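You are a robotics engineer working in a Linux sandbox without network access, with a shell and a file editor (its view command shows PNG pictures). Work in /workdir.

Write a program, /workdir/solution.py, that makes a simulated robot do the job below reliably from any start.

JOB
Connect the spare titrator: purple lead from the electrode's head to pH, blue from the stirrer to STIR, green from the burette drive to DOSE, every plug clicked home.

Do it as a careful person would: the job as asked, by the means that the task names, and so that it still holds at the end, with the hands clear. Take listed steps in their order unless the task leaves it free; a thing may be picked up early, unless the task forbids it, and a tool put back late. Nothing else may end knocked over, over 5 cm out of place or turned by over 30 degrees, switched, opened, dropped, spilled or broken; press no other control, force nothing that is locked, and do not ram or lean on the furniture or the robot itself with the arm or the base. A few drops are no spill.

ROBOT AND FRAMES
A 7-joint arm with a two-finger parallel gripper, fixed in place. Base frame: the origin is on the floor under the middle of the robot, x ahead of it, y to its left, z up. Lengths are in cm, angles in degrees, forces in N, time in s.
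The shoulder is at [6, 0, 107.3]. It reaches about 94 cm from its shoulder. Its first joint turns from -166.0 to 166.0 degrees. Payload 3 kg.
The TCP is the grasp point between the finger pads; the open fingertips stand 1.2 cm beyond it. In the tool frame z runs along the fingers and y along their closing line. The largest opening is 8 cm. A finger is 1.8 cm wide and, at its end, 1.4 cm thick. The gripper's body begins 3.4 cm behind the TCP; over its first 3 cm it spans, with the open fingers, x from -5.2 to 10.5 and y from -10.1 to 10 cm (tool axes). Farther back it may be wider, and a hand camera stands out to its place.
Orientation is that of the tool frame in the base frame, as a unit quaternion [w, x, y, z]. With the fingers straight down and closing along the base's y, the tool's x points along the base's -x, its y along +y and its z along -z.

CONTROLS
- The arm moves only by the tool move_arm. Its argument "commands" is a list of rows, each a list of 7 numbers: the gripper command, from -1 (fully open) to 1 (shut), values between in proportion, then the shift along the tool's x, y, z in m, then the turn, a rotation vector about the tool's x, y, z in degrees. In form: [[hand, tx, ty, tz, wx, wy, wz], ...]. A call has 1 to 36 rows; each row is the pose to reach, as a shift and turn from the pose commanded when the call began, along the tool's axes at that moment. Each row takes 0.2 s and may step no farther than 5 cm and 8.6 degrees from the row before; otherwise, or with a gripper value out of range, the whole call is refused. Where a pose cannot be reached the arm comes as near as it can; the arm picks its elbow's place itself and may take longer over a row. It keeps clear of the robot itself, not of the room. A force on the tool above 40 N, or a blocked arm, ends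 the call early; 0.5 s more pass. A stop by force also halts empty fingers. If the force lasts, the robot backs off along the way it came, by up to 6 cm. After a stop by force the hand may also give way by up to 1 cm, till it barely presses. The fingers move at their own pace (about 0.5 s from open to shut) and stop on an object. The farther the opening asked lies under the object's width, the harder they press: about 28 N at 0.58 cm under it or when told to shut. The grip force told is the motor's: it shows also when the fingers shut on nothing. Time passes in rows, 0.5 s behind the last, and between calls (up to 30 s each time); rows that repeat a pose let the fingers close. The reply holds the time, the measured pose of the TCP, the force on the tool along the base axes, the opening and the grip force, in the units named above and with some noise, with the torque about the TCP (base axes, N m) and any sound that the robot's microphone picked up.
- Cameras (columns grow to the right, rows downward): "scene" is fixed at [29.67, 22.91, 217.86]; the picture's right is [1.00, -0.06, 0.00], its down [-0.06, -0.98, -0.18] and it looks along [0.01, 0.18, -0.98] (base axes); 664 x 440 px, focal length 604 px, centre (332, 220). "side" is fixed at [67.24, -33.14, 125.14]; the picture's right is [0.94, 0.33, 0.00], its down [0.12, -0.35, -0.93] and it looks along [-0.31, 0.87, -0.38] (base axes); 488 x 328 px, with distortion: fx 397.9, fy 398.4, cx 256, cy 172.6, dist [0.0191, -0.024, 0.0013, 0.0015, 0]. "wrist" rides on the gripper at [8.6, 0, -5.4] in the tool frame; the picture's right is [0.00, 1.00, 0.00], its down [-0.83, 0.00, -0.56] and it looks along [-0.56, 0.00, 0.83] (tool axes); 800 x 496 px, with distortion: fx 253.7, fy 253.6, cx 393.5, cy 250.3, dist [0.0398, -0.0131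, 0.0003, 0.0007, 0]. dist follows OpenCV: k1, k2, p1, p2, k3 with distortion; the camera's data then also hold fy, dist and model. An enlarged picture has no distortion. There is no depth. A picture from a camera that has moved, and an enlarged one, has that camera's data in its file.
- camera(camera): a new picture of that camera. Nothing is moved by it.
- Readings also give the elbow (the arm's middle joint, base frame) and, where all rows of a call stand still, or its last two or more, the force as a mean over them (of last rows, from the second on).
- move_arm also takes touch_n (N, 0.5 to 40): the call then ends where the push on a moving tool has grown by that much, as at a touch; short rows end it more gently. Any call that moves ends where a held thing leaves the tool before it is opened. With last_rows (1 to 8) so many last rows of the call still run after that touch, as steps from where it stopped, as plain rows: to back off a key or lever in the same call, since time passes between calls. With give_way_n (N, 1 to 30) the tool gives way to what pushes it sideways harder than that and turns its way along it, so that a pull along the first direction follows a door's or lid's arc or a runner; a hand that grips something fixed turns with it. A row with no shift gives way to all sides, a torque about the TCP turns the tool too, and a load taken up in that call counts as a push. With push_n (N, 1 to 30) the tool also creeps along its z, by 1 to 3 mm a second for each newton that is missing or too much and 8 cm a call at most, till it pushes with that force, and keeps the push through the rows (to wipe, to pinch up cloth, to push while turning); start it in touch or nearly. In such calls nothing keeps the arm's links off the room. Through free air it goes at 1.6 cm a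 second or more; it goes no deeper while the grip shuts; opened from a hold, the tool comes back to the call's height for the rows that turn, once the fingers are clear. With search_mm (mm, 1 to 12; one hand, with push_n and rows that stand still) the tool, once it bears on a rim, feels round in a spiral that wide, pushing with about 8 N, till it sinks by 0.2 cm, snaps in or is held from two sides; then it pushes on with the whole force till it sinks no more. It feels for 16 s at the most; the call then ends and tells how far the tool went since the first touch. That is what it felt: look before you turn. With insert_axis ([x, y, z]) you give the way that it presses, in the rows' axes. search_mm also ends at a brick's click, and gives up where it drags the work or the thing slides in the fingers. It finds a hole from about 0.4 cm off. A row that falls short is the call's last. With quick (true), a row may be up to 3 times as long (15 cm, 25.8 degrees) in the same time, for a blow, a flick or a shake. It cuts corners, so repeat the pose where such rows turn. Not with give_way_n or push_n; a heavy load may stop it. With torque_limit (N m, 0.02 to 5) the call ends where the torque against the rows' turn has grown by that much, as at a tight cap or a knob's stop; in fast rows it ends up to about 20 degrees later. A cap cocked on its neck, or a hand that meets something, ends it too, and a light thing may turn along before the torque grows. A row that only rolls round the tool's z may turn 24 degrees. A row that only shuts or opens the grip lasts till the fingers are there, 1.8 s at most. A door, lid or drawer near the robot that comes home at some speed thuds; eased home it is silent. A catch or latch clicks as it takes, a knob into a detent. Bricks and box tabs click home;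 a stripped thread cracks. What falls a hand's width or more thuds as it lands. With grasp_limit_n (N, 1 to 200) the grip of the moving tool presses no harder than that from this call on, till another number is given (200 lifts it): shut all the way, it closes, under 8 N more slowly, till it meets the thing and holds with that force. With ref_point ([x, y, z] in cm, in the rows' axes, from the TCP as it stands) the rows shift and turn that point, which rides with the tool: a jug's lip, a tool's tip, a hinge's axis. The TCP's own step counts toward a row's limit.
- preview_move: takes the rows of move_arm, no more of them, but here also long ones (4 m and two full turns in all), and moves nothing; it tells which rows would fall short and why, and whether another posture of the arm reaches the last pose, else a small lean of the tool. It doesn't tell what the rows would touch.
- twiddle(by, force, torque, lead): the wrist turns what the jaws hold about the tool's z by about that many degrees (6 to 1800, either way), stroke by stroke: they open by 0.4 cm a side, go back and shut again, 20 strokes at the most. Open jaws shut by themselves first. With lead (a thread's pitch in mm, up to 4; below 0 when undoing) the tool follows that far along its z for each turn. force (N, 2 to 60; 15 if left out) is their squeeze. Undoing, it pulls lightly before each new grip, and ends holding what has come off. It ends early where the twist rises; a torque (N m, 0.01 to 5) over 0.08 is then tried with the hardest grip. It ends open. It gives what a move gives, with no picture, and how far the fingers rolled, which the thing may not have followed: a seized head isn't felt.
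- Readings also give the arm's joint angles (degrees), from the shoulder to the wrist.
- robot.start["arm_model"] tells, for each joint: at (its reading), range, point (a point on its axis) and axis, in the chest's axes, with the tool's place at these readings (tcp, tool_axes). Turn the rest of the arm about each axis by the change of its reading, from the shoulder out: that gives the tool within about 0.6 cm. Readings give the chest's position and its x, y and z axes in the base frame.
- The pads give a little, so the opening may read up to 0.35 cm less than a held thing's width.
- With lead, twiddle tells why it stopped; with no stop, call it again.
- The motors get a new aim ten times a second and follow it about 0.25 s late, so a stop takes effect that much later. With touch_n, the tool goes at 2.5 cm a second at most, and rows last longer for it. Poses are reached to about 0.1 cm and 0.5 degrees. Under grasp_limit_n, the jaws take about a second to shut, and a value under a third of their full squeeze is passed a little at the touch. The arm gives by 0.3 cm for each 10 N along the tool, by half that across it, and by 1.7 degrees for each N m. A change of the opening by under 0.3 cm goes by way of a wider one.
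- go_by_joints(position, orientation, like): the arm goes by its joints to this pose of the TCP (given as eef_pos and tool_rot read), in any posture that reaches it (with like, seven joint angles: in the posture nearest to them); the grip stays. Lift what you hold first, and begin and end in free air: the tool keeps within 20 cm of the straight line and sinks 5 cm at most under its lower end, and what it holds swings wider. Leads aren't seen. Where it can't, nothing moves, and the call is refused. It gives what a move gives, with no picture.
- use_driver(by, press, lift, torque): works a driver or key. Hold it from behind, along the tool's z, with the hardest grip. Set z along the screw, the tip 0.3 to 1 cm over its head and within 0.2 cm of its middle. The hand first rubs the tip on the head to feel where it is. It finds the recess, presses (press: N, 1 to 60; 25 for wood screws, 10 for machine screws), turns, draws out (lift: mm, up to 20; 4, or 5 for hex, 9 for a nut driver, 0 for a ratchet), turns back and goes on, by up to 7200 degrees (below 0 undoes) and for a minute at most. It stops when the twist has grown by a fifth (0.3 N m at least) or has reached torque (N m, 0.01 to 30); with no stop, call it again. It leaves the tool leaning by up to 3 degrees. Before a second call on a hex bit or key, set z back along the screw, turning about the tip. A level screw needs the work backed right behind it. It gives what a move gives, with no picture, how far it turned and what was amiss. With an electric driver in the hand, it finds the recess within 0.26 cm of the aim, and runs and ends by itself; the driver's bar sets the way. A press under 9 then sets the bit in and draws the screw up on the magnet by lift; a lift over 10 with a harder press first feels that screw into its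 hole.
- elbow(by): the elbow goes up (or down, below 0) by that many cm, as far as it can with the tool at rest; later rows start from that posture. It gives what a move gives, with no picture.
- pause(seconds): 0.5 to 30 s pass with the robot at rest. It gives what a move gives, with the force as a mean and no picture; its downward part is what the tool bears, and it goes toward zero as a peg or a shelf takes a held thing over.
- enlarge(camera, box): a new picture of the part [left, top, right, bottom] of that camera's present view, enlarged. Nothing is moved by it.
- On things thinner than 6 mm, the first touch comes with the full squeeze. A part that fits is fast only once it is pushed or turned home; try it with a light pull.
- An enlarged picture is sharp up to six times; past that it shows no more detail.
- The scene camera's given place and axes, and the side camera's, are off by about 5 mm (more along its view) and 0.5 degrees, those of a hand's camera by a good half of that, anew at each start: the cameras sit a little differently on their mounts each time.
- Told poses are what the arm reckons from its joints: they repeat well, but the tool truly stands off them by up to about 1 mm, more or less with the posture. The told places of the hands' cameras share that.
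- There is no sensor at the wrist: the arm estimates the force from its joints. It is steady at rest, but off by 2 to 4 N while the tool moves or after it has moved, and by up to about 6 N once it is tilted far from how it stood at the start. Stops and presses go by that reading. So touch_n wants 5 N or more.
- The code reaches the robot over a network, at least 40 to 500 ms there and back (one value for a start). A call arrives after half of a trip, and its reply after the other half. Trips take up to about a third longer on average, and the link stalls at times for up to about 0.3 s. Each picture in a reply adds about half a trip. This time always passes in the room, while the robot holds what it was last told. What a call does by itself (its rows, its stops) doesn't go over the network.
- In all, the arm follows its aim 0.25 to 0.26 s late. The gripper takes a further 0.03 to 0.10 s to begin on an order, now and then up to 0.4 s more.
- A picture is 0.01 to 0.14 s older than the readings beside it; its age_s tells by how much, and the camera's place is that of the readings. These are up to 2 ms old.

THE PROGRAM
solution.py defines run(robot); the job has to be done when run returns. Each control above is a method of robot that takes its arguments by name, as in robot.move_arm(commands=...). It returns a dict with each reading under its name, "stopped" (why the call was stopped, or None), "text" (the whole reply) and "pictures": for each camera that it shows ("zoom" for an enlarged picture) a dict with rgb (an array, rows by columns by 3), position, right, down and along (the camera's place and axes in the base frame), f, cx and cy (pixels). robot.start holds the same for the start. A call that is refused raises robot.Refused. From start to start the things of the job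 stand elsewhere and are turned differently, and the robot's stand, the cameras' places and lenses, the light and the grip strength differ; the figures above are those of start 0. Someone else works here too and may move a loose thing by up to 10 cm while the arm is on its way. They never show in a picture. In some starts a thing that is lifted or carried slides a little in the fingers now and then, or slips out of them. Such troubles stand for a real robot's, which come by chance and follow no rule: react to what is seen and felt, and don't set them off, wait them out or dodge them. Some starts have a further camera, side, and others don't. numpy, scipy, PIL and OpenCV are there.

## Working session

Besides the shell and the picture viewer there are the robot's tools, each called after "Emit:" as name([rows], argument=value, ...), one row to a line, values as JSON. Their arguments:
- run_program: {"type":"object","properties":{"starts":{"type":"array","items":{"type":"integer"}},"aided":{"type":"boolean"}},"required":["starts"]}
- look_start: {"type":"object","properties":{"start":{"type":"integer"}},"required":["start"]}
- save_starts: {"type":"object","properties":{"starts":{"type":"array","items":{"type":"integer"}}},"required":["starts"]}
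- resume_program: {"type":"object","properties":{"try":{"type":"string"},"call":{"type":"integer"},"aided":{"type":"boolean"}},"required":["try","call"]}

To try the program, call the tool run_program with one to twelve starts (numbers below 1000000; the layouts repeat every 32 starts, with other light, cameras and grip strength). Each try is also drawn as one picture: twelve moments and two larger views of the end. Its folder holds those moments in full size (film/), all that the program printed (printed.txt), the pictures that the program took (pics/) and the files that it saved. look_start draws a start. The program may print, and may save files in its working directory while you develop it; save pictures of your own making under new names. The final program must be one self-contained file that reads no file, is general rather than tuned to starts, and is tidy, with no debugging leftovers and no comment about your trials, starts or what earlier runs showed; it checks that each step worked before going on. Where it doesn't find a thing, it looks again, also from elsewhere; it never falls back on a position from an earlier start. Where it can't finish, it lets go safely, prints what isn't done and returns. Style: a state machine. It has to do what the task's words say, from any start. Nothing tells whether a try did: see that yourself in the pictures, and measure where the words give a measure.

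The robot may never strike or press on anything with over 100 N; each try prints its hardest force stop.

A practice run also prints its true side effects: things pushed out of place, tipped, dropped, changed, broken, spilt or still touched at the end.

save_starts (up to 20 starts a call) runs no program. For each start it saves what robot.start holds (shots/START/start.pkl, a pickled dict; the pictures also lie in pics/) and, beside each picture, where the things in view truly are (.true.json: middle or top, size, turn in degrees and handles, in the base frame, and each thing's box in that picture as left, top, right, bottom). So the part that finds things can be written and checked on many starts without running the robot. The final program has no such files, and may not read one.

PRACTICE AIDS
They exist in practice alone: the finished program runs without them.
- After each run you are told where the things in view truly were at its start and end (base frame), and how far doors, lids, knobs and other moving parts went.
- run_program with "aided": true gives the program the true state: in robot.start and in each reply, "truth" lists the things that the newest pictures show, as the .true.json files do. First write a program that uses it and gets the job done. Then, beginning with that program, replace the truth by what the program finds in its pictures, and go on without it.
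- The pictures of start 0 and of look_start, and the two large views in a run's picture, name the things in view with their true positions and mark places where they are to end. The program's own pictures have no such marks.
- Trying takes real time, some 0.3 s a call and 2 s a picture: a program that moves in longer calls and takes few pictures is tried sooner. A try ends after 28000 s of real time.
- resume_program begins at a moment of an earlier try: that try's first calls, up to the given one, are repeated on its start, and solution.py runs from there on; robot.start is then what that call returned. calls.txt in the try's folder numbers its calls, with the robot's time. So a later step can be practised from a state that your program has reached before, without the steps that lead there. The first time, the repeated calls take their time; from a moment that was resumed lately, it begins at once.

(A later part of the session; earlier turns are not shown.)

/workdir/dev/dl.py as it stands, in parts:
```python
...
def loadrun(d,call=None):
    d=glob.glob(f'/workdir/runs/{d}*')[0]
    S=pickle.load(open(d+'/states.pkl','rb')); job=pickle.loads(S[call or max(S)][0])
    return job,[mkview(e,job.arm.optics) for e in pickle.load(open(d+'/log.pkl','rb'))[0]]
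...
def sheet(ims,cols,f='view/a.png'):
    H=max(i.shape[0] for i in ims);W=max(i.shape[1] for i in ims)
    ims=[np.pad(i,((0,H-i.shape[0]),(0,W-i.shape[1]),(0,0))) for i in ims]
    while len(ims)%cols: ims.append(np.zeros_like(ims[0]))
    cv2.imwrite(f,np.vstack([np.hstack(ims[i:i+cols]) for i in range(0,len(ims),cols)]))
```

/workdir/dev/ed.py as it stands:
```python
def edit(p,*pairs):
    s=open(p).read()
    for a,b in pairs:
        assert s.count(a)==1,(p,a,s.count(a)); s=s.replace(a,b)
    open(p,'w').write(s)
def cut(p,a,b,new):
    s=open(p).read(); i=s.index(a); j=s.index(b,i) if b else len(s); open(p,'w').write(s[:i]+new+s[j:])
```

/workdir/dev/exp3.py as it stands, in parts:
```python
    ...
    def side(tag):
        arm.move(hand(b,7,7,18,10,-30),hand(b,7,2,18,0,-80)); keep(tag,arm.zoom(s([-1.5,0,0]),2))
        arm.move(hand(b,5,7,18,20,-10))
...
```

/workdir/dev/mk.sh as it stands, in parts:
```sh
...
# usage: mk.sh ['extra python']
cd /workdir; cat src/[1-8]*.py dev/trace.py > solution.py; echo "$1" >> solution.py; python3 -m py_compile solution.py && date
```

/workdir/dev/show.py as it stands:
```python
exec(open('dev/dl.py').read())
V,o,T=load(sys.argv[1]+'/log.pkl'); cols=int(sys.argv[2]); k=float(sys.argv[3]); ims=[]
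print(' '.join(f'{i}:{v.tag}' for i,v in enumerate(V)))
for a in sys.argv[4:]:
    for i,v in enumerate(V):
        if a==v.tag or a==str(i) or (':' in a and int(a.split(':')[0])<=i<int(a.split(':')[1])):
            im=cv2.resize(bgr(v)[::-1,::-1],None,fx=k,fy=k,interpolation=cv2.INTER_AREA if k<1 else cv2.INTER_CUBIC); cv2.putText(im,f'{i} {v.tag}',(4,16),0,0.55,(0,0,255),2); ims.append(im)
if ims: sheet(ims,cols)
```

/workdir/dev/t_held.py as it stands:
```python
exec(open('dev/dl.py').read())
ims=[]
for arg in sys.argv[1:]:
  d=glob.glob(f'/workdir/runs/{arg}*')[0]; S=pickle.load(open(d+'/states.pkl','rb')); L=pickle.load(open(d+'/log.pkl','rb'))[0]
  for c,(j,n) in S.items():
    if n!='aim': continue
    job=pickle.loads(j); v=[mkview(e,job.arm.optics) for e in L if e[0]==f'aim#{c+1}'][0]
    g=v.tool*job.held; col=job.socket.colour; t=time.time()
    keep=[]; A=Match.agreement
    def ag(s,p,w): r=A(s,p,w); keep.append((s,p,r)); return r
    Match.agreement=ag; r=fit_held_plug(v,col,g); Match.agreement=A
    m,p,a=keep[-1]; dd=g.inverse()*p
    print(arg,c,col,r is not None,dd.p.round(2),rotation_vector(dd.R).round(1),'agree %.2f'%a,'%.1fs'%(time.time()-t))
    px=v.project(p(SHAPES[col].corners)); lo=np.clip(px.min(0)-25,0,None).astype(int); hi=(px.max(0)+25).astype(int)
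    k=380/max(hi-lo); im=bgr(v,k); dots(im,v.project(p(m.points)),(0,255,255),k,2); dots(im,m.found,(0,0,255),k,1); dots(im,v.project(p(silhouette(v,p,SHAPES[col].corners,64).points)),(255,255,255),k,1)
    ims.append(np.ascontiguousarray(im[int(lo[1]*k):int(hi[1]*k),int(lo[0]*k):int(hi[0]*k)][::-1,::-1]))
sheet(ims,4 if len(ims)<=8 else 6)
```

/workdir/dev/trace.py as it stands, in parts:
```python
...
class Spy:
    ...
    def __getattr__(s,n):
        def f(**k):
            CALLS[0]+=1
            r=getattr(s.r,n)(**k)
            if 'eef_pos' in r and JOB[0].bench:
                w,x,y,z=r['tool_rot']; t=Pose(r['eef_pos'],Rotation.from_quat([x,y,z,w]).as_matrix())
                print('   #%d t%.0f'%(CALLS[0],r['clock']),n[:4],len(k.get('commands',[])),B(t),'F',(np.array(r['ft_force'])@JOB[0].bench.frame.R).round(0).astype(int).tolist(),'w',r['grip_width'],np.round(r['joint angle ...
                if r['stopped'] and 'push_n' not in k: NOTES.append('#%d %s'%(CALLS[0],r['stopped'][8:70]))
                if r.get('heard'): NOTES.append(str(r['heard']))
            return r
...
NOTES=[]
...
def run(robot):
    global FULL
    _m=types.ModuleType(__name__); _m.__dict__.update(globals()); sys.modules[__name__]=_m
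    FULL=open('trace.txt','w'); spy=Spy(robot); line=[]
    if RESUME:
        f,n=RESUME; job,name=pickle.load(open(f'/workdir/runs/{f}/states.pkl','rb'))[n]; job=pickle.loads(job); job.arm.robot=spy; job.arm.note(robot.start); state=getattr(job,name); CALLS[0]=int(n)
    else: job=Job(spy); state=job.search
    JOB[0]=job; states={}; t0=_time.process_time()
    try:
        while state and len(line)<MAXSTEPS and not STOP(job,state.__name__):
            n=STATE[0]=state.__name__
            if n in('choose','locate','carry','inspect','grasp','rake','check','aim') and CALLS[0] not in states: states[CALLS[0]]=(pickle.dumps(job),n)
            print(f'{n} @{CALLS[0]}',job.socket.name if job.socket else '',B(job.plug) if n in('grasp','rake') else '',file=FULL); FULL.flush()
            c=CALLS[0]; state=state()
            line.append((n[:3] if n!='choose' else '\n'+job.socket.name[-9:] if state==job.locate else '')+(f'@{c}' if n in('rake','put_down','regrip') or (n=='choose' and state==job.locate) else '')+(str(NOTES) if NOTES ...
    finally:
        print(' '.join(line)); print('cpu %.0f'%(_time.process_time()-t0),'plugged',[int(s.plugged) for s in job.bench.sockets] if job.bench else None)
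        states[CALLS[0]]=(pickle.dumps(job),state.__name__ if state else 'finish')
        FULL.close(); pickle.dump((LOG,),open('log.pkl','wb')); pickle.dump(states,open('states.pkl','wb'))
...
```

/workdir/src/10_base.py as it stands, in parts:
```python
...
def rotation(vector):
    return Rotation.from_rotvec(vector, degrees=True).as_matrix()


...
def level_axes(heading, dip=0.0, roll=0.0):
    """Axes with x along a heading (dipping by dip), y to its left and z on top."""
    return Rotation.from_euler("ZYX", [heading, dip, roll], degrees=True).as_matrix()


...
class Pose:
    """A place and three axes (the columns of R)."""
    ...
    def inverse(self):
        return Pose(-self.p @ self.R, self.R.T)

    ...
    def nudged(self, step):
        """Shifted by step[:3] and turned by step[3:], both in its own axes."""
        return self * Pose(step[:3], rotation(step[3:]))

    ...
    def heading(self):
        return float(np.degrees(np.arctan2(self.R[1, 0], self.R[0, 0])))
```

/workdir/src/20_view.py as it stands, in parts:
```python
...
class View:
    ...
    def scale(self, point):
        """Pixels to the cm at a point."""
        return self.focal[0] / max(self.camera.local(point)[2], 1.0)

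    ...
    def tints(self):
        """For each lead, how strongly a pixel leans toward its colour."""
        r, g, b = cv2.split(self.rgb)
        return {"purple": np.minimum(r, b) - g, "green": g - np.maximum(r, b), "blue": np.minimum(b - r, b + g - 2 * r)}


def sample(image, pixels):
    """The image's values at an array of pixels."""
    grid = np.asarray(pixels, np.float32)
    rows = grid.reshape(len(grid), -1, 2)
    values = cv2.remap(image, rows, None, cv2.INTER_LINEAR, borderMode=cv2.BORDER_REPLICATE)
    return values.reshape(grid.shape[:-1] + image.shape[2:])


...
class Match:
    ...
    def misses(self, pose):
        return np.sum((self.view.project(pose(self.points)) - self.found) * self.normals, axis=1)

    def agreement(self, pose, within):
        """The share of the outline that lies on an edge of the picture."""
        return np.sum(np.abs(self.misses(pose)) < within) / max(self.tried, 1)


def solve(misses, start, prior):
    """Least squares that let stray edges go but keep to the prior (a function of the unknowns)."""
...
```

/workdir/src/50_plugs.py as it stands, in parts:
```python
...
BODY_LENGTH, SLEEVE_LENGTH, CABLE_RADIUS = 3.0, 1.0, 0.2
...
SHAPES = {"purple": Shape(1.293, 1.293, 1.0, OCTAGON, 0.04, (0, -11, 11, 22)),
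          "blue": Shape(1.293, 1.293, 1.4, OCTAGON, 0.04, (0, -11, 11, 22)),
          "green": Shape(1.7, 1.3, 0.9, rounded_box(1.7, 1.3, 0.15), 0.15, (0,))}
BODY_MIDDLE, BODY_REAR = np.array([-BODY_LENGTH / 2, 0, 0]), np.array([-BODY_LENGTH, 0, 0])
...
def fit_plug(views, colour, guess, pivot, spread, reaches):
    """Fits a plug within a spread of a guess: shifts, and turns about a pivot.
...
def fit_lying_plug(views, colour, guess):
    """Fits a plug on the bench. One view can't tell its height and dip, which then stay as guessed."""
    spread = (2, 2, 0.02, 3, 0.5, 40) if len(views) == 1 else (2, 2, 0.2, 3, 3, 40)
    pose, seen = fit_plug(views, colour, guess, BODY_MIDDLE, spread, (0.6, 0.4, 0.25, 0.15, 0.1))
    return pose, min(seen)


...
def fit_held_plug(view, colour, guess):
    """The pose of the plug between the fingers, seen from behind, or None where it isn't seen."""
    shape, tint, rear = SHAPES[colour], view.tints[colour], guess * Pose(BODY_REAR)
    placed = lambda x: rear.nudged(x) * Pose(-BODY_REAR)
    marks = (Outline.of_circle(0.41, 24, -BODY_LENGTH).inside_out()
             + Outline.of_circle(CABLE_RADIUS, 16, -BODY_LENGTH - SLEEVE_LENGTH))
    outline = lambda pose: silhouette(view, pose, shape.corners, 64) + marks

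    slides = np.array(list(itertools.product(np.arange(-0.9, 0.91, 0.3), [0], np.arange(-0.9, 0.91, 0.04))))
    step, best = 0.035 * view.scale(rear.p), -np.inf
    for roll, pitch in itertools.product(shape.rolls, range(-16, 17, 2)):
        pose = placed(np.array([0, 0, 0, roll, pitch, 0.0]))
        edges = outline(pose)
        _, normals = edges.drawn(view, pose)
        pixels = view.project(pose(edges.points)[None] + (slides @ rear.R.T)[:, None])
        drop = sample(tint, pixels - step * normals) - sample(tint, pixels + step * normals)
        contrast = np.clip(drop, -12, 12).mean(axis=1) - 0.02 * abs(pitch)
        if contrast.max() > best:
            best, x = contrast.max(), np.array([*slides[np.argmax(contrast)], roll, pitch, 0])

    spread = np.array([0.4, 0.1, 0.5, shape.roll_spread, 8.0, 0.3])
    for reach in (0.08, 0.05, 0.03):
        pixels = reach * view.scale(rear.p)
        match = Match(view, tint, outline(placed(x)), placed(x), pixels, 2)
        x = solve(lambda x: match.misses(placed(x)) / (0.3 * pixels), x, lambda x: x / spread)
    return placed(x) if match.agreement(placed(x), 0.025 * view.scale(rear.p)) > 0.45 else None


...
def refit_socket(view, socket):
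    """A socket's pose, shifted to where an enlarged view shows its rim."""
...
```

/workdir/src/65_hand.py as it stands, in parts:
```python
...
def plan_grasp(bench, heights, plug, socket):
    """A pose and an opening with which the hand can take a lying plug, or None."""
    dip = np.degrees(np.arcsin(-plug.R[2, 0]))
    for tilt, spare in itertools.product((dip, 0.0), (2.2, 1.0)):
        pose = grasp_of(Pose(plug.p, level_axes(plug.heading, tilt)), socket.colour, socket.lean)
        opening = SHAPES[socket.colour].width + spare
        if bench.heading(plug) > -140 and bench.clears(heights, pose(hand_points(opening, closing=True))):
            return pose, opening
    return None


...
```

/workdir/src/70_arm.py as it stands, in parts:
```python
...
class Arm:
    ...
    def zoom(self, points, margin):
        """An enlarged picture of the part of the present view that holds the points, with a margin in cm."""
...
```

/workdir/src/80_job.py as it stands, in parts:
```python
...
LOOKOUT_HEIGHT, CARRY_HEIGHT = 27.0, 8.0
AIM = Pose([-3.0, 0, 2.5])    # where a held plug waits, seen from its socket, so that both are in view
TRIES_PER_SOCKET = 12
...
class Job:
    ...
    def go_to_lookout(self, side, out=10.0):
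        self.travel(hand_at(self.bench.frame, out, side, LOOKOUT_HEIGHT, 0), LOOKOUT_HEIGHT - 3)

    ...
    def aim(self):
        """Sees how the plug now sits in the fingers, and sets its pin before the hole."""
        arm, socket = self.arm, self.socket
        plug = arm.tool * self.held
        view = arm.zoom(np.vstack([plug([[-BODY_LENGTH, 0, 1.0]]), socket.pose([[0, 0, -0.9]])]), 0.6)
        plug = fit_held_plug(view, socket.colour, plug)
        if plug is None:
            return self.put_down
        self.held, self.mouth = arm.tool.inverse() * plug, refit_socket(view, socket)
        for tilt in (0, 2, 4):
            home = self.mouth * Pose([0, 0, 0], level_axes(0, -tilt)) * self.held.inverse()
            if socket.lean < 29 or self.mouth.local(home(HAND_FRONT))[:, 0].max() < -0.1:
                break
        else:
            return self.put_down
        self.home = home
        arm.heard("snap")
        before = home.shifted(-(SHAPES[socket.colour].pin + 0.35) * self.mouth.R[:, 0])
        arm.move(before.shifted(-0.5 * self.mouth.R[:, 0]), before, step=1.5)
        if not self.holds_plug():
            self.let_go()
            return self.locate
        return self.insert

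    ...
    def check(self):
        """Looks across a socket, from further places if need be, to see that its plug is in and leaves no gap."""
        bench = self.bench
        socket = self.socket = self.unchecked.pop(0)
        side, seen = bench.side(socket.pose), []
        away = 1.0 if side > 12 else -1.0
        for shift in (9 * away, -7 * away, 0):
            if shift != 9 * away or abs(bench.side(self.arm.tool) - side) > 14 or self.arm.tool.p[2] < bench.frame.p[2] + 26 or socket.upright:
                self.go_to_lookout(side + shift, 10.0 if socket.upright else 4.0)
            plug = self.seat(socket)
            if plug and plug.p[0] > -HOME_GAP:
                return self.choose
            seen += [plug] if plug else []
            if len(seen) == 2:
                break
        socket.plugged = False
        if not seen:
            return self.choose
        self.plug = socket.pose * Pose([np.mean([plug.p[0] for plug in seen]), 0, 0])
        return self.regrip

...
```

View /workdir/view/a.png

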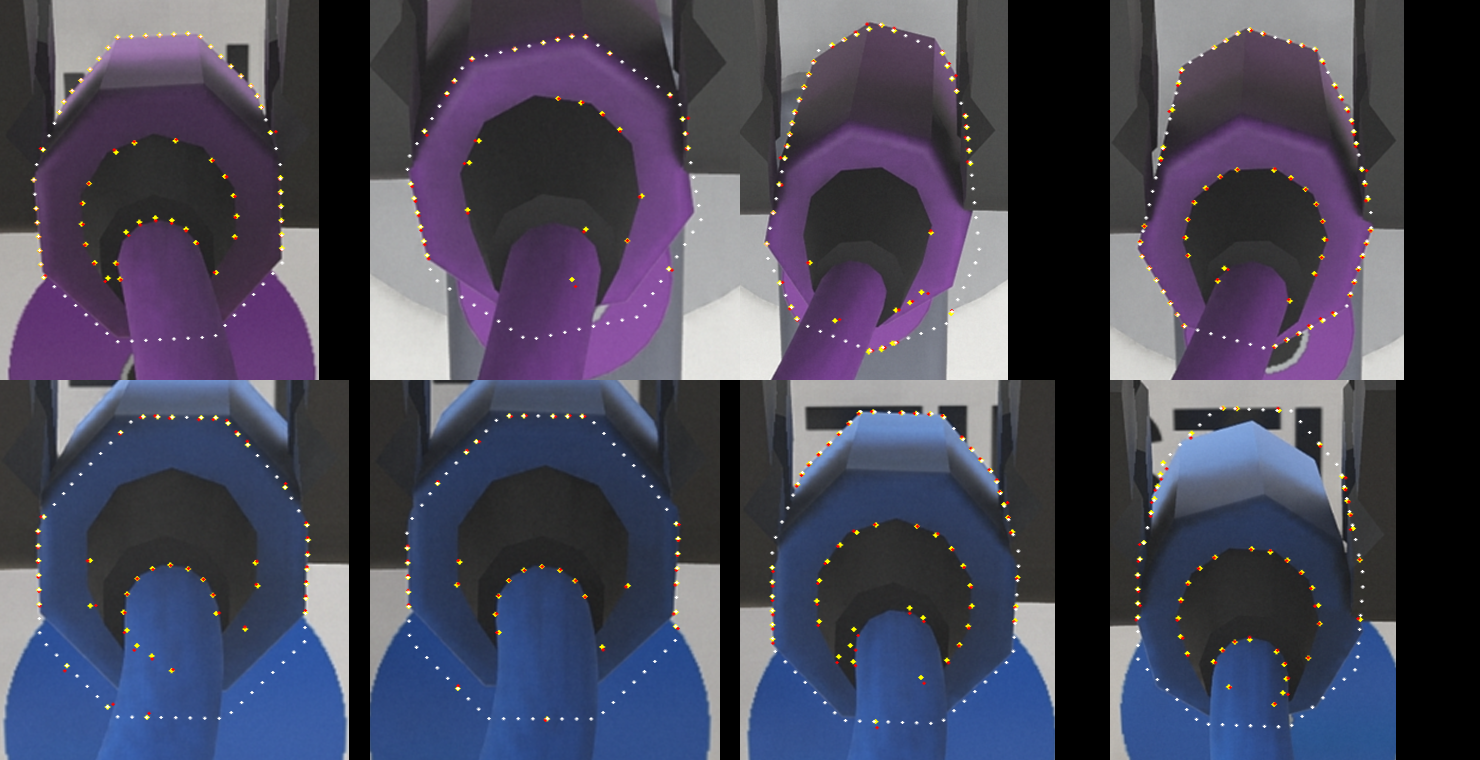

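```bash
cd /workdir && cat > /tmp/t.py <<'E'
exec(open('dev/dl.py').read())
job,V=loadrun('018')
ims=[]
for i,c in ((13,'purple'),(19,'purple'),(23,'purple'),(36,'blue'),(50,'blue'),(18,'purple'),(35,'blue'),(45,'blue'),(30,'purple')):
    v=V[i]; s=v.tints[c]/(12-v.dark)
    ims.append(cv2.resize(cv2.applyColorMap(np.clip(s*400+50,0,255).astype(np.uint8),cv2.COLORMAP_TURBO)[::-1,::-1],None,fx=.6,fy=.6))
sheet(ims,3)
E
python3 /tmp/t.py
```

```text
(no output)
```

View /workdir/view/a.png

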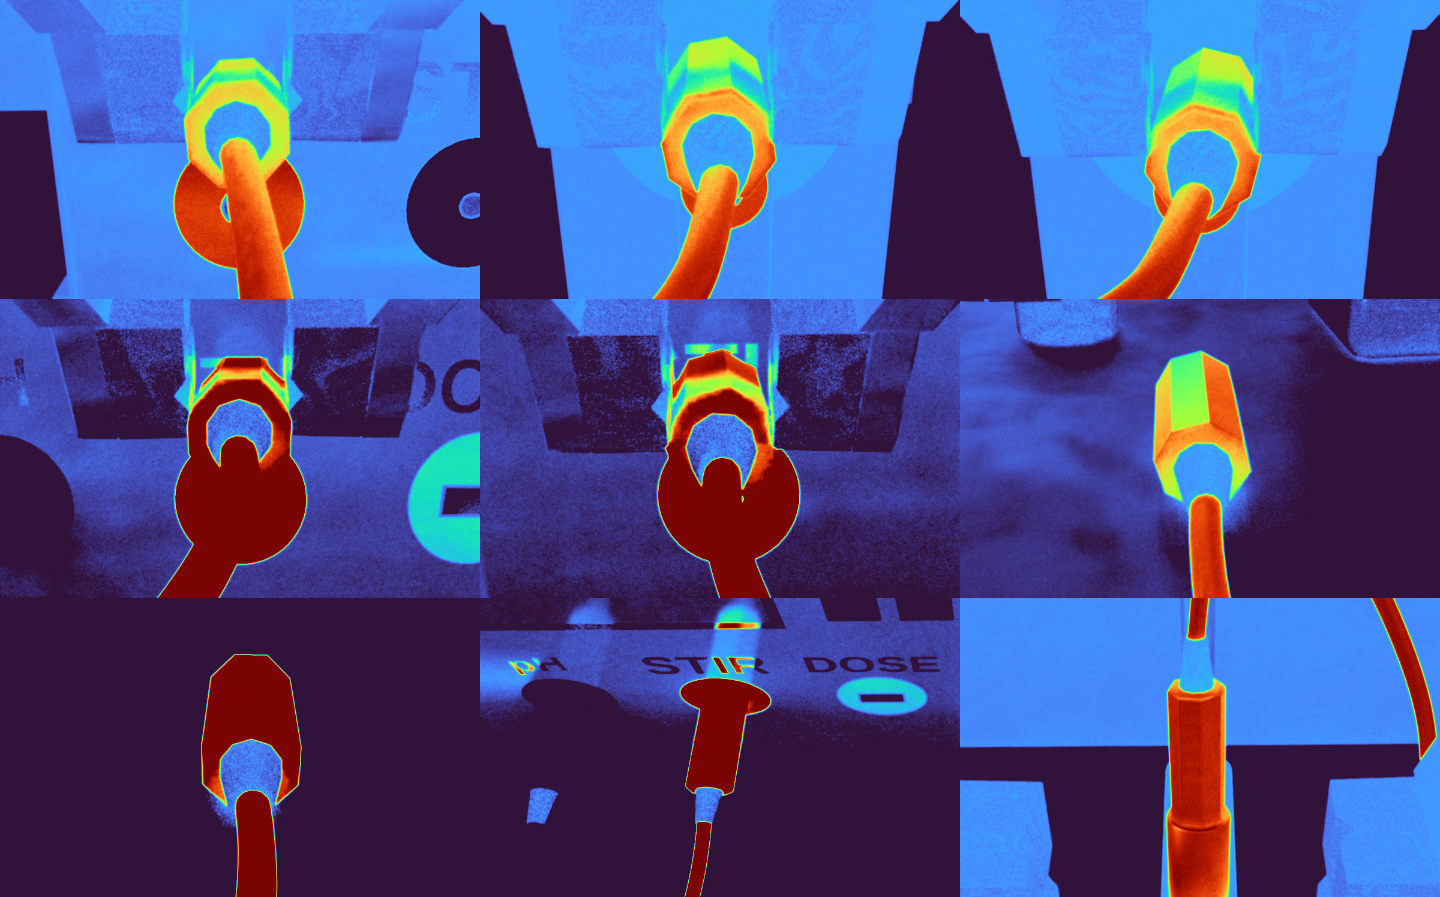

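```bash
cd /workdir && python3 - <<'E'
exec(open('dev/ed.py').read())
edit('src/20_view.py',('''

def sample(image, pixels):''','''
    def purity(self, colour):
        """From 0 to 1, how surely a pixel has a lead's colour, in light or shade."""
        share = self.tints[colour] / (12 - self.dark)
        return np.clip((share / max(np.percentile(share, 98), 0.3) - 0.1) / 0.45, 0, 1).astype(np.float32)


def sample(image, pixels):'''))
edit('src/50_plugs.py',
("shape, tint, rear = SHAPES[colour], view.tints[colour],","shape, tint, rear = SHAPES[colour], view.purity(colour),"),
("contrast = np.clip(drop, -12, 12).mean(axis=1) - 0.02 * abs(pitch)","contrast = drop.mean(axis=1) - 0.002 * abs(pitch) - 0.04 * np.linalg.norm(slides, axis=1)"),
("placed(x), pixels, 2)\n        x = solve(lambda x: match.misses(placed(x)) / (0.3 * pixels)","placed(x), pixels, 0.06)\n        x = solve(lambda x: match.misses(placed(x)) / (0.3 * pixels)"))
E
python3 dev/t_held.py 018
```

```text
018 25 purple True [-0.04 -0.07 -0.32] [-2.9  6.4 -0.1] agree 0.55 0.2s
018 49 purple False [ 0.18  0.05 -0.7 ] [-8.   7.4  0.4] agree 0.37 0.2s
018 64 purple False [ 0.14 -0.01 -0.05] [22.9 -5.7 -0.2] agree 0.39 0.2s
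018 79 purple True [ 0.28  0.04 -0.03] [16.4 -0.7  0.2] agree 0.64 0.2s
018 115 blue True [-0.   -0.03 -0.07] [ 0.3  0.1 -0.7] agree 0.58 0.2s
018 130 blue True [-0.05 -0.04 -0.02] [ 1.8 -0.6 -0.1] agree 0.61 0.2s
018 145 blue True [-0.09 -0.01  0.01] [ 1.9 -1.  -0.1] agree 0.56 0.2s
018 169 blue False [-0.08  0.05  0.01] [ 4.  -1.3  0.6] agree 0.39 0.2s
```

View /workdir/view/a.png

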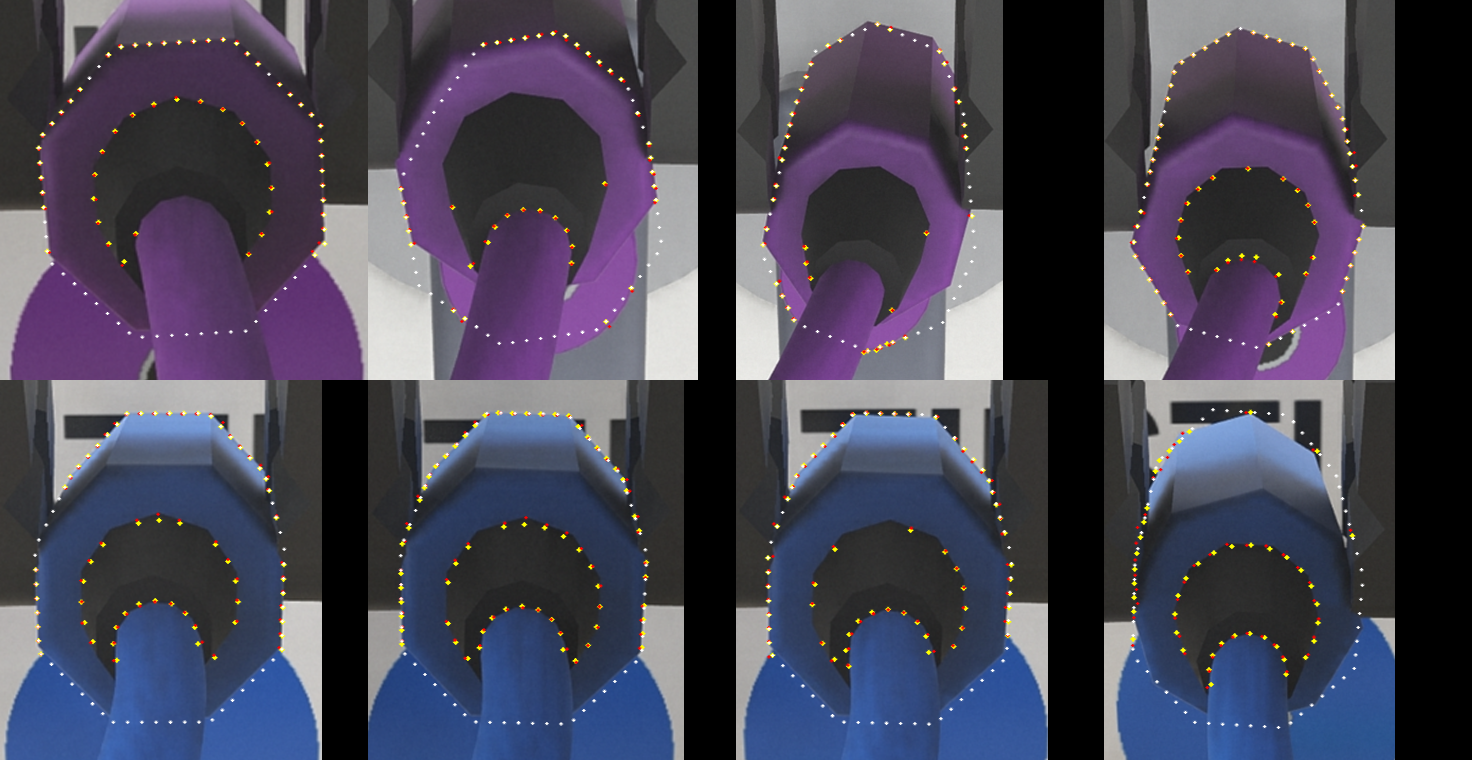

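```bash
cd /workdir && python3 - <<'E'
exec(open('dev/ed.py').read())
edit('src/20_view.py',("- 0.1) / 0.45, 0, 1)","- 0.08) / 0.35, 0, 1)"))
edit('src/50_plugs.py',
("    step, best = 0.035 * view.scale(rear.p), -np.inf\n","    steps, best = np.array([0.05, 0.15]) * view.scale(rear.p), -np.inf\n"),
("        drop = sample(tint, pixels - step * normals) - sample(tint, pixels + step * normals)\n","        drop = np.mean([sample(tint, pixels - s * normals) - sample(tint, pixels + s * normals) for s in steps], axis=0)\n"),
("    for reach in (0.08, 0.05, 0.03):","    for reach in (0.12, 0.08, 0.05, 0.03):"),
("    return placed(x) if match.agreement(placed(x), 0.025 * view.scale(rear.p)) > 0.45 else None",
 "    seen = match.agreement(placed(x), 0.025 * view.scale(rear.p))\n    return placed(x) * Pose([0, 0, 0], rotation([-x[3], 0, 0])) if seen > 0.5 else None"),
("    spread = (2, 2, 0.02, 3, 0.5, 40) if len(views) == 1 else (2, 2, 0.2, 3, 3, 40)\n    pose, seen = fit_plug(views, colour, guess, BODY_MIDDLE, spread, (0.6, 0.4, 0.25, 0.15, 0.1))\n    return pose, min(seen)",
 """    shape = SHAPES[colour]
    spread = (2, 2, 0.02, 3, 0.5, 40) if len(views) == 1 else (2, 2, 0.2, shape.roll_spread, 3, 40)
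    fits = [fit_plug(views, colour, guess.nudged([0, 0, 0, roll, 0, 0]), BODY_MIDDLE, spread, (0.6, 0.4, 0.25, 0.15, 0.1))
            for roll in (shape.rolls if len(views) > 1 else [0])]
    pose, seen = max(fits, key=lambda fit: sum(fit[1]))
    return Pose(pose.p, level_axes(pose.heading, pose.dip)), min(seen)"""))
edit('src/10_base.py',('''self.R[0, 0])))
''','''self.R[0, 0])))

    @property
    def dip(self):
        return float(np.degrees(np.arcsin(-self.R[2, 0])))
'''))
edit('src/65_hand.py',("    dip = np.degrees(np.arcsin(-plug.R[2, 0]))\n",""),("product((dip, 0.0)","product((plug.dip, 0.0)"))
edit('src/80_job.py',("AIM = Pose([-3.0, 0, 2.5])    # where a held plug waits, seen from its socket, so that both are in view","AIM = Pose([-3.0, 0, 4.2])    # where a held plug waits, seen from its socket, so that both show clearly"),
("""        view = arm.zoom(np.vstack([plug([[-BODY_LENGTH, 0, 1.0]]), socket.pose([[0, 0, -0.9]])]), 0.6)
        plug = fit_held_plug(view, socket.colour, plug)
        if plug is None:
            return self.put_down
        self.held, self.mouth = arm.tool.inverse() * plug, refit_socket(view, socket)
""","""        plug = fit_held_plug(arm.zoom(plug([[0, 0, 0], BODY_REAR]), 1.5), socket.colour, plug) or plug
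        self.held, self.mouth = arm.tool.inverse() * plug, refit_socket(arm.zoom(socket.pose.p, 1.8), socket)
"""),
("""        for shift in (9 * away, -7 * away, 0):
            if shift != 9 * away or abs(bench.side(self.arm.tool) - side) > 14 or self.arm.tool.p[2] < bench.frame.p[2] + 26 or socket.upright:
                self.go_to_lookout(side + shift, 10.0 if socket.upright else 4.0)
""","""        for shift in (0, 2, -2) if socket.upright else (9 * away, -7 * away, 0):
            self.go_to_lookout(side + shift, 10.0 if socket.upright else 4.0)
"""))
edit('dev/trace.py',("(r['stopped'] or '')[:110]","(r['stopped'] or '')[:(400 if 'limit' in (r['stopped'] or '') else 60)]"),("NOTES.append('#%d %s'%(CALLS[0],r['stopped'][8:70]))","NOTES.append('#%d %s'%(CALLS[0],'touch' if 'as was asked' in r['stopped'] else r['stopped'][8:70]))"),
("(str(NOTES) if NOTES else '')","('('+';'.join(NOTES)+')' if NOTES else '')"),("if 'eef_pos' in r and JOB[0].bench:","if 'eef_pos' in r and JOB[0].bench and n not in('camera','enlarge'):"))
E
python3 dev/t_held.py 018; dev/mk.sh 'MAXSTEPS=100'
```

```text
018 25 purple True [-0.03 -0.06  0.01] [-2.6 -0.1 -0. ] agree 0.60 0.2s
018 49 purple False [ 0.14  0.17 -0.6 ] [36.2  7.3 -0. ] agree 0.38 0.2s
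018 64 purple True [ 0.4   0.   -0.07] [19.5 -3.5 -0.9] agree 0.57 0.2s
018 79 purple True [ 0.26  0.04 -0.03] [16.3 -0.7  0.2] agree 0.70 0.2s
018 115 blue True [ 0.02 -0.03 -0.07] [ 1.3  0.3 -0.7] agree 0.56 0.2s
018 130 blue True [-0.06 -0.04 -0.02] [ 2.3 -0.6 -0.1] agree 0.62 0.2s
018 145 blue True [-0.07 -0.01  0.01] [ 2.5 -0.9 -0.2] agree 0.61 0.2s
018 169 blue False [ 0.03  0.05 -0.02] [-6.7 -1.3  0.6] agree 0.41 0.2s
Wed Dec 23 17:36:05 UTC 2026
```

Emit:
run_program(starts=[8,0,9,11], aided=true)

```text
start 8: the program ran to its end; ended at 261 s after 218 calls; force stops 1, the hardest at 40 N; side effects: none; picture: runs/019_start8/film.png
truly, at the start (base frame, cm): green lead middle [32.1, 23.1, 74.3]; green plug middle [17.3, 39.9, 74.6], turned 41.0 degrees; green plug middle [46.6, 5.9, 74.6], turned -139.0 degrees; blue lead middle [32.8, 42.2, 74.3]; blue plug middle [17.8, 59.3, 74.7], turned 41.0 degrees; blue plug middle [47.4, 24.9, 74.7], turned -139.0 degrees; purple lead middle [34.5, 29.3, 74.3]; purple plug middle [18.1, 47.4, 74.7], turned 41.0 degrees; purple plug middle [50.5, 10.8, 74.7], turned -139.0 degrees; square titrant bottle middle [7.6, 62.1, 78.4], turned -45.0 degrees; vent filter middle [13.4, 68.8, 76.8], turned -45.0 degrees
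truly, at the end (base frame, cm): green lead middle [37.1, 21.4, 75.5]; green plug middle [18.2, 33.0, 74.6], turned 49.0 degrees; green plug middle [56.7, 19.2, 79.0], turned -45.0 degrees; blue lead middle [25.5, 35.4, 76.5]; blue plug middle [25.1, 51.3, 79.0], turned -46.0 degrees; blue plug middle [41.0, 35.3, 79.0], turned -45.0 degrees; purple lead middle [30.1, 46.3, 86.2]; purple plug middle [29.9, 56.1, 94.5], turned 147.0 degrees; purple plug middle [37.3, 38.7, 78.9], turned -45.0 degrees; tin middle [69.9, 2.0, 74.8], turned -30.0 degrees; green case middle [63.9, -4.0, 74.8], turned -51.0 degrees; white flask middle [58.5, -10.5, 74.9], turned -37.0 degrees
truly, parts that move: mailer left inner wall turns from 90 (shut) to 0 (open) degrees: 0 at the start, 0 to 0 on the way, 0 at the end; mailer left wall top turns from 90 (shut) to 0 (open) degrees: 0 at the start, 0 to 0 on the way, 0 at the end; mailer left outer wall turns from 90 (shut) to 0 (open) degrees: 0 at the start, 0 to 0 on the way, 0 at the end; mailer left back ear turns from 90 (shut) to 0 (open) degrees: 0 at the start, 0 to 0 on the way, 0 at the end; mailer left front ear turns from 90 (shut) to 0 (open) degrees: -0 at the start, -0 to -0 on the way, -0 at the end
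Not done: the purple lead isn't home in the electrode's head.
Not done: the blue lead isn't home in the stirrer.
Not done: the green lead isn't home in DOSE.
sea sur 
pH@15 loc gra car aim ins(snap) rel  che 
de's head@35 loc rak@37 loc gra car aim ins(snap) rel  che 
e stirrer@62 loc rak@64 loc rak@70(#72 in row 5: the force on the tool passed its limit at 40 N (the ) loc gra car aim ins(snap) rel  che 
e stirrer@94 loc rak@96 loc gra car aim ins(snap) rel  che 
tte drive@120 loc gra car aim ins(#135 touch;snap) rel  che 
DOSE@139 loc loc loc  ins  che  che  che  che  che 
de's head@177 loc loc loc 
e stirrer@197 loc loc loc  ins fin
cpu 19 plugged [1, 0, 0, 1, 1, 0]

start 0: the program ran to its end; ended at 317 s after 186 calls; force stops 2, the hardest at 60 N; side effects: none; picture: runs/019_start0/film.png
truly, at the start (base frame, cm): green lead middle [39.6, 42.4, 74.3]; green plug middle [22.2, 56.5, 74.6], turned 50.0 degrees; green plug middle [56.8, 27.9, 74.6], turned -130.0 degrees; blue lead middle [33.4, 53.9, 74.3]; blue plug middle [18.0, 70.3, 74.7], turned 47.0 degrees; blue plug middle [48.7, 37.3, 74.7], turned -137.0 degrees; purple lead middle [35.6, 51.5, 74.4]; purple plug middle [15.6, 65.4, 74.7], turned 46.0 degrees; purple plug middle [55.8, 37.7, 74.7], turned -125.0 degrees; white flask middle [62.0, 7.2, 74.9], turned -37.0 degrees; green case middle [67.4, 13.6, 74.8], turned -51.0 degrees
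truly, at the end (base frame, cm): green lead middle [46.2, 35.1, 76.5]; green plug middle [47.9, 49.3, 79.0], turned -45.0 degrees; green plug middle [60.3, 36.9, 79.0], turned -45.0 degrees; blue lead middle [28.8, 53.2, 76.5]; blue plug middle [28.7, 68.9, 79.0], turned -44.0 degrees; blue plug middle [44.5, 53.0, 79.0], turned -45.0 degrees; purple lead middle [34.1, 64.3, 86.6]; purple plug middle [33.4, 73.8, 94.5], turned 152.0 degrees; purple plug middle [40.8, 56.4, 79.0], turned -45.0 degrees; green case middle [67.4, 13.6, 74.8], turned -51.0 degrees; tin middle [73.4, 19.7, 74.8], turned -30.0 degrees
truly, parts that move: mailer left inner wall turns from 90 (shut) to 0 (open) degrees: 0 at the start, 0 to 0 on the way, 0 at the end; mailer left wall top turns from 90 (shut) to 0 (open) degrees: 0 at the start, 0 to 0 on the way, 0 at the end; mailer left outer wall turns from 90 (shut) to 0 (open) degrees: 0 at the start, 0 to 0 on the way, 0 at the end; mailer left back ear turns from 90 (shut) to 0 (open) degrees: 0 at the start, 0 to 0 on the way, 0 at the end
sea sur 
pH@15 loc rak@17 loc gra car aim ins(snap) rel  che 
de's head@41 loc rak@43(#45 touch) loc gra car aim ins(snap) rel  che 
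e stirrer@70 loc gra car aim ins(snap) rel  che 
STIR@90 loc gra car aim ins(snap) rel  che 
tte drive@110 loc gra car aim ins(#125 touch;snap) rel  che 
DOSE@129 loc gra(#138 in row 1: the force on the tool passed its limit at 60 N (the ) rak@140 loc gra(#149 in row 1: the force on the tool passed its limit at 40 N (the ) rak@151 loc gra car aim ins(snap) rel  che  ins  che  che  che  che  che  che  ins fin
cpu 14 plugged [1, 1, 1, 1, 1, 1]

start 9: the program ran to its end; ended at 262 s after 167 calls; force stops 1, the hardest at 40 N; side effects: none; picture: runs/019_start9/film.png
truly, at the start (base frame, cm): green lead middle [43.1, 52.2, 74.3]; green plug middle [26.5, 67.3, 74.6], turned 45.0 degrees; green plug middle [59.9, 37.4, 74.6], turned -133.0 degrees; blue lead middle [46.3, 42.3, 74.3]; blue plug middle [26.8, 54.0, 74.7], turned 54.0 degrees; blue plug middle [65.5, 30.1, 74.7], turned -123.0 degrees; purple lead middle [45.0, 41.8, 74.4]; purple plug middle [30.1, 61.0, 74.7], turned 44.0 degrees; purple plug middle [60.4, 22.9, 74.7], turned -133.0 degrees
truly, at the end (base frame, cm): green lead middle [48.7, 33.1, 76.3]; green plug middle [51.4, 45.8, 79.0], turned -46.0 degrees; green plug middle [63.8, 33.4, 79.0], turned -45.0 degrees; blue lead middle [36.4, 48.6, 77.1]; blue plug middle [32.2, 65.4, 79.0], turned -45.0 degrees; blue plug middle [48.1, 49.5, 79.0], turned -45.0 degrees; purple lead middle [37.2, 60.4, 86.1]; purple plug middle [36.9, 70.2, 94.5], turned -165.0 degrees; purple plug middle [44.4, 52.9, 79.0], turned -45.0 degrees; green case middle [70.9, 10.1, 74.8], turned -51.0 degrees; tin middle [76.9, 16.1, 74.8], turned -30.0 degrees
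truly, parts that move: mailer left inner wall turns from 90 (shut) to 0 (open) degrees: 0 at the start, 0 to 0 on the way, 0 at the end; mailer left outer wall turns from 90 (shut) to 0 (open) degrees: 0 at the start, 0 to 0 on the way, 0 at the end; mailer left back ear turns from 90 (shut) to 0 (open) degrees: 0 at the start, 0 to 0 on the way, 0 at the end; mailer left front ear turns from 90 (shut) to 0 (open) degrees: -0 at the start, -0 to -0 on the way, -0 at the end; mailer left wall top turns from 90 (shut) to 0 (open) degrees: 0 at the start, 0 to 0 on the way, 0 at the end
sea sur 
pH@15 loc gra car aim ins(snap) rel  che 
de's head@35 loc rak@37(#39 in row 5: the force on the tool passed its limit at 40 N (the ) loc gra car aim ins(snap) rel  che 
e stirrer@62 loc gra car aim ins(snap) rel  che 
STIR@82 loc rak@84 loc gra car aim ins(snap) rel  che 
tte drive@108 loc rak@110 loc gra car aim ins(#129 touch;snap) rel  che 
DOSE@133 loc gra car aim ins(#148 touch;snap) rel  che  ins  che  che  che  che  che  che  ins fin
cpu 14 plugged [1, 1, 1, 1, 1, 1]

start 11: the program ran to its end; ended at 218 s after 161 calls; force stops 0; side effects: none; picture: runs/019_start11/film.png
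truly, at the start (base frame, cm): green lead middle [44.3, 1.4, 74.3]; green plug middle [42.8, 23.8, 74.6], turned 3.0 degrees; green plug middle [45.3, -21.1, 74.6], turned -177.0 degrees; blue lead middle [55.0, 12.0, 74.3]; blue plug middle [61.0, 33.8, 74.7], turned -16.0 degrees; blue plug middle [48.5, -9.8, 74.7], turned 164.0 degrees; purple lead middle [55.8, -2.6, 74.3]; purple plug middle [57.3, 21.9, 74.7], turned -3.0 degrees; purple plug middle [53.9, -27.0, 74.7], turned 176.0 degrees; white flask middle [38.9, -43.8, 74.9], turned -82.0 degrees; green case middle [47.3, -43.0, 74.8], turned -96.0 degrees; tin middle [55.8, -43.0, 74.8], turned -75.0 degrees
truly, at the end (base frame, cm): green lead middle [47.4, -13.0, 76.5]; green plug middle [58.7, -4.0, 79.0], turned -90.0 degrees; green plug middle [58.7, -21.5, 79.0], turned -90.0 degrees; blue lead middle [48.5, 11.6, 75.8]; blue plug middle [59.0, 23.5, 79.0], turned -90.0 degrees; blue plug middle [59.0, 1.0, 78.9], turned -90.0 degrees; purple lead middle [52.7, 8.9, 76.5]; purple plug middle [48.7, 23.1, 75.5], turned -102.0 degrees; purple plug middle [58.7, 6.0, 78.9], turned -90.0 degrees; green case middle [47.3, -43.0, 74.8], turned -96.0 degrees; tin middle [55.8, -43.0, 74.8], turned -75.0 degrees
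truly, parts that move: mailer left inner wall turns from 90 (shut) to 0 (open) degrees: 0 at the start, 0 to 0 on the way, 0 at the end; mailer left wall top turns from 90 (shut) to 0 (open) degrees: 0 at the start, 0 to 0 on the way, 0 at the end; mailer left outer wall turns from 90 (shut) to 0 (open) degrees: 0 at the start, 0 to 0 on the way, 0 at the end; mailer left back ear turns from 90 (shut) to 0 (open) degrees: 0 at the start, 0 to 0 on the way, 0 at the end
Not done: the purple lead isn't home in the electrode's head.
sea sur 
pH@15 loc rak@17 loc gra car aim ins(#36 touch;snap) rel  che 
de's head@40 loc loc loc 
e stirrer@60 loc rak@62 loc gra car aim ins(snap) rel  che 
e stirrer@86 loc rak@88(#90 touch) loc gra car aim ins(snap) rel  che 
tte drive@112 loc gra car aim ins(#127 touch;snap) rel  che 
DOSE@131 loc gra car aim ins(#146 touch;snap) rel  che  ins  che  che  che  che  che  ins fin
cpu 19 plugged [1, 0, 1, 1, 1, 1]
```

```bash
cd /workdir; grep -h 'limit' runs/019_start*/trace.txt | cut -c1-420; grep -n 'fit_seated\|^check' runs/019_start8/trace.txt | tail -22 | cut -c1-110; grep -h 'fit_held\|refit' runs/019_start*/trace.txt | grep -A1 held | grep -v '^--' | paste - - | cut -c1-130; python3 dev/show.py runs/019_start8 3 0.6 locate#141 locate#143 locate#147 'check#'{161..177} | tr ' ' '\n' | tail -32 | tr '\n' ' '
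```

```text
   #138 t237 move 2 u12.43 v19.29 z2.37 h93 F [2, -1, 6] w 1.86 [8, 50, 47, 134, -27, 10, -67]  stopped in row 1: the force on the tool passed its limit at 60 N (the readings are from after the stop); the commanded pose is now the measured one 
   #149 t257 move 2 u12.68 v19.79 z1.90 h101 F [1, 0, 1] w 2.11 [5, 55, 50, 131, -38, 17, -66]  stopped in row 1: the force on the tool passed its limit at 40 N (the readings are from after the stop); the commanded pose is now the measured one 
   #72 t109 move 5 u-8.07 v8.22 z1.53 h-0 F [-2, 3, 0] w 6.01 [74, 30, -30, 140, 139, 19, -132]  stopped in row 5: the force on the tool passed its limit at 40 N (the readings are from after the stop); the commanded pose is now the measured one 
   #39 t59 move 5 u23.51 v3.29 z1.48 h-0 F [0, 0, 2] w 1.4 [66, 48, 0, 101, -61, 11, 80]  stopped in row 5: the force on the tool passed its limit at 40 N (the readings are from after the stop); the commanded pose is now the measured one 
66:check @59 the electrode's head 
70:     fit_seated_plug purple [-0.03, -0.0, 0.02] [-0.4, 1.4, 0.8]
116:check @92 STIR 
119:     fit_seated_plug blue [-0.04, -0.0, 0.0] [-3.2, 0.4, 0.8]
154:check @118 the stirrer 
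157:     fit_seated_plug blue [-0.01, 0.02, -0.02] [-15.6, 0.1, -1.0]
182:check @137 the burette drive 
185:     fit_seated_plug green [0.01, -0.02, -0.02] [0.3, 1.6, 0.0]
203:check @159 DOSE 
206:     fit_seated_plug green [-0.03, -0.01, -0.04] [0.3, 2.8, 0.1]
208:check @161 the burette drive 
211:     fit_seated_plug blue [-0.02, 0.0, 0.01] [4.0, -0.4, 0.8]
213:check @163 STIR 
216:     fit_seated_plug purple [-0.05, -0.01, -0.02] [-1.2, -1.8, 1.9]
218:check @165 pH 
221:     fit_seated_plug purple NONE
224:     fit_seated_plug purple NONE
227:     fit_seated_plug purple NONE
229:check @171 the electrode's head 
232:     fit_seated_plug blue NONE
235:     fit_seated_plug blue NONE
238:     fit_seated_plug blue NONE
     fit_held_plug [0.12, 0.06, 0.08] [-0.0, -1.1, 1.4]	     refit_socket [-0.05, -0.03, 0.05] [0.0, 0.0, 0.0]
     fit_held_plug [0.08, -0.01, -0.01] [0.0, 0.3, -0.0]	     refit_socket [0.02, 0.03, 0.05] [0.0, 0.0, 0.0]
     fit_held_plug [0.09, 0.01, -0.05] [0.0, 0.2, 0.6]	     refit_socket [-0.02, -0.04, 0.01] [0.0, 0.0, 0.0]
     fit_held_plug [0.12, -0.11, 0.07] [0.0, -0.1, 0.0]	     refit_socket [0.04, -0.01, 0.01] [0.0, 0.0, 0.0]
     fit_held_plug [0.07, -0.02, -0.02] [0.0, -0.7, -0.1]	     refit_socket [0.04, -0.0, 0.03] [0.0, 0.0, 0.0]
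     fit_held_plug [0.53, -0.0, -0.05] [0.0, -1.8, 0.4]	     refit_socket [-0.0, -0.03, 0.02] [0.0, 0.0, 0.0]
     fit_held_plug [-0.06, -0.01, 0.16] [-0.0, -3.6, -0.4]	     refit_socket [-0.07, -0.02, -0.07] [0.0, 0.0, 0.0]
     fit_held_plug [0.11, -0.03, 0.08] [-0.0, -2.3, -0.4]	     refit_socket [0.02, -0.01, -0.05] [0.0, 0.0, 0.0]
     fit_held_plug [0.16, 0.0, -0.01] [-0.0, 0.3, 0.3]	     refit_socket [0.01, -0.05, 0.03] [0.0, 0.0, 0.0]
     fit_held_plug [0.12, 0.02, -0.07] [-0.0, -1.2, 0.4]	     refit_socket [-0.13, -0.17, -0.31] [0.0, 0.0, 0.0]
     fit_held_plug [0.06, 0.0, 0.02] [-0.0, -1.7, 0.4]	     refit_socket [-0.14, -0.26, -0.25] [0.0, 0.0, 0.0]
     fit_held_plug [0.09, -0.09, 0.12] [0.0, -5.1, -1.4]	     refit_socket [-0.01, 0.02, 0.01] [0.0, 0.0, 0.0]
     fit_held_plug [0.15, 0.04, 0.01] [-0.0, -1.6, -0.4]	     refit_socket [-0.03, -0.0, 0.08] [0.0, 0.0, 0.0]
     fit_held_plug [0.06, -0.09, -0.04] [-0.0, 0.4, -1.0]	     refit_socket [0.0, 0.03, -0.04] [0.0, 0.0, 0.0]
     fit_held_plug [0.15, 0.03, -0.01] [0.0, -0.3, 1.3]	     refit_socket [-0.03, -0.04, 0.01] [0.0, 0.0, 0.0]
     fit_held_plug [-0.01, -0.06, -0.02] [-0.0, -12.2, -0.3]	     refit_socket [0.04, -0.01, 0.01] [0.0, 0.0, 0.0]
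     fit_held_plug [-0.02, 0.03, 0.05] [-0.0, 0.1, -0.6]	     refit_socket [-0.06, 0.03, 0.04] [0.0, 0.0, 0.0]
     fit_held_plug [0.19, -0.01, 0.02] [0.0, -0.8, -1.1]	     refit_socket [0.03, 0.09, 0.15] [0.0, 0.0, 0.0]
     fit_held_plug [0.06, -0.02, -0.05] [-0.0, -0.0, -0.6]	     refit_socket [-0.02, -0.09, 0.04] [0.0, 0.0, 0.0]
     fit_held_plug [-0.02, 0.1, 0.15] [0.0, 0.1, 0.1]	     refit_socket [-0.01, 0.03, 0.02] [0.0, 0.0, 0.0]
     fit_held_plug [0.11, 0.05, -0.02] [0.0, -0.5, 0.1]	     refit_socket [0.0, -0.0, 0.0] [0.0, 0.0, 0.0]
     fit_held_plug [0.16, 0.07, 0.13] [0.0, -3.2, 0.1]	     refit_socket [-0.05, -0.01, 0.02] [0.0, 0.0, 0.0]
51:locate#155 52:locate#157 53:locate#159 54:check#161 55:check#163 56:check#165 57:check#167 58:check#169 59:check#171 60:check#173 61:check#175 62:check#177 63:locate#179 64:locate#181 65:locate#183 66:locate#185 67:locate#187 68:locate#189 69:locate#191 70:locate#193 71:locate#195 72:locate#197 73:locate#199 74:locate#201 75:locate#203 76:locate#205 77:locate#207 78:locate#209 79:locate#211 80:locate#213 81:locate#215 82:locate#217 
```

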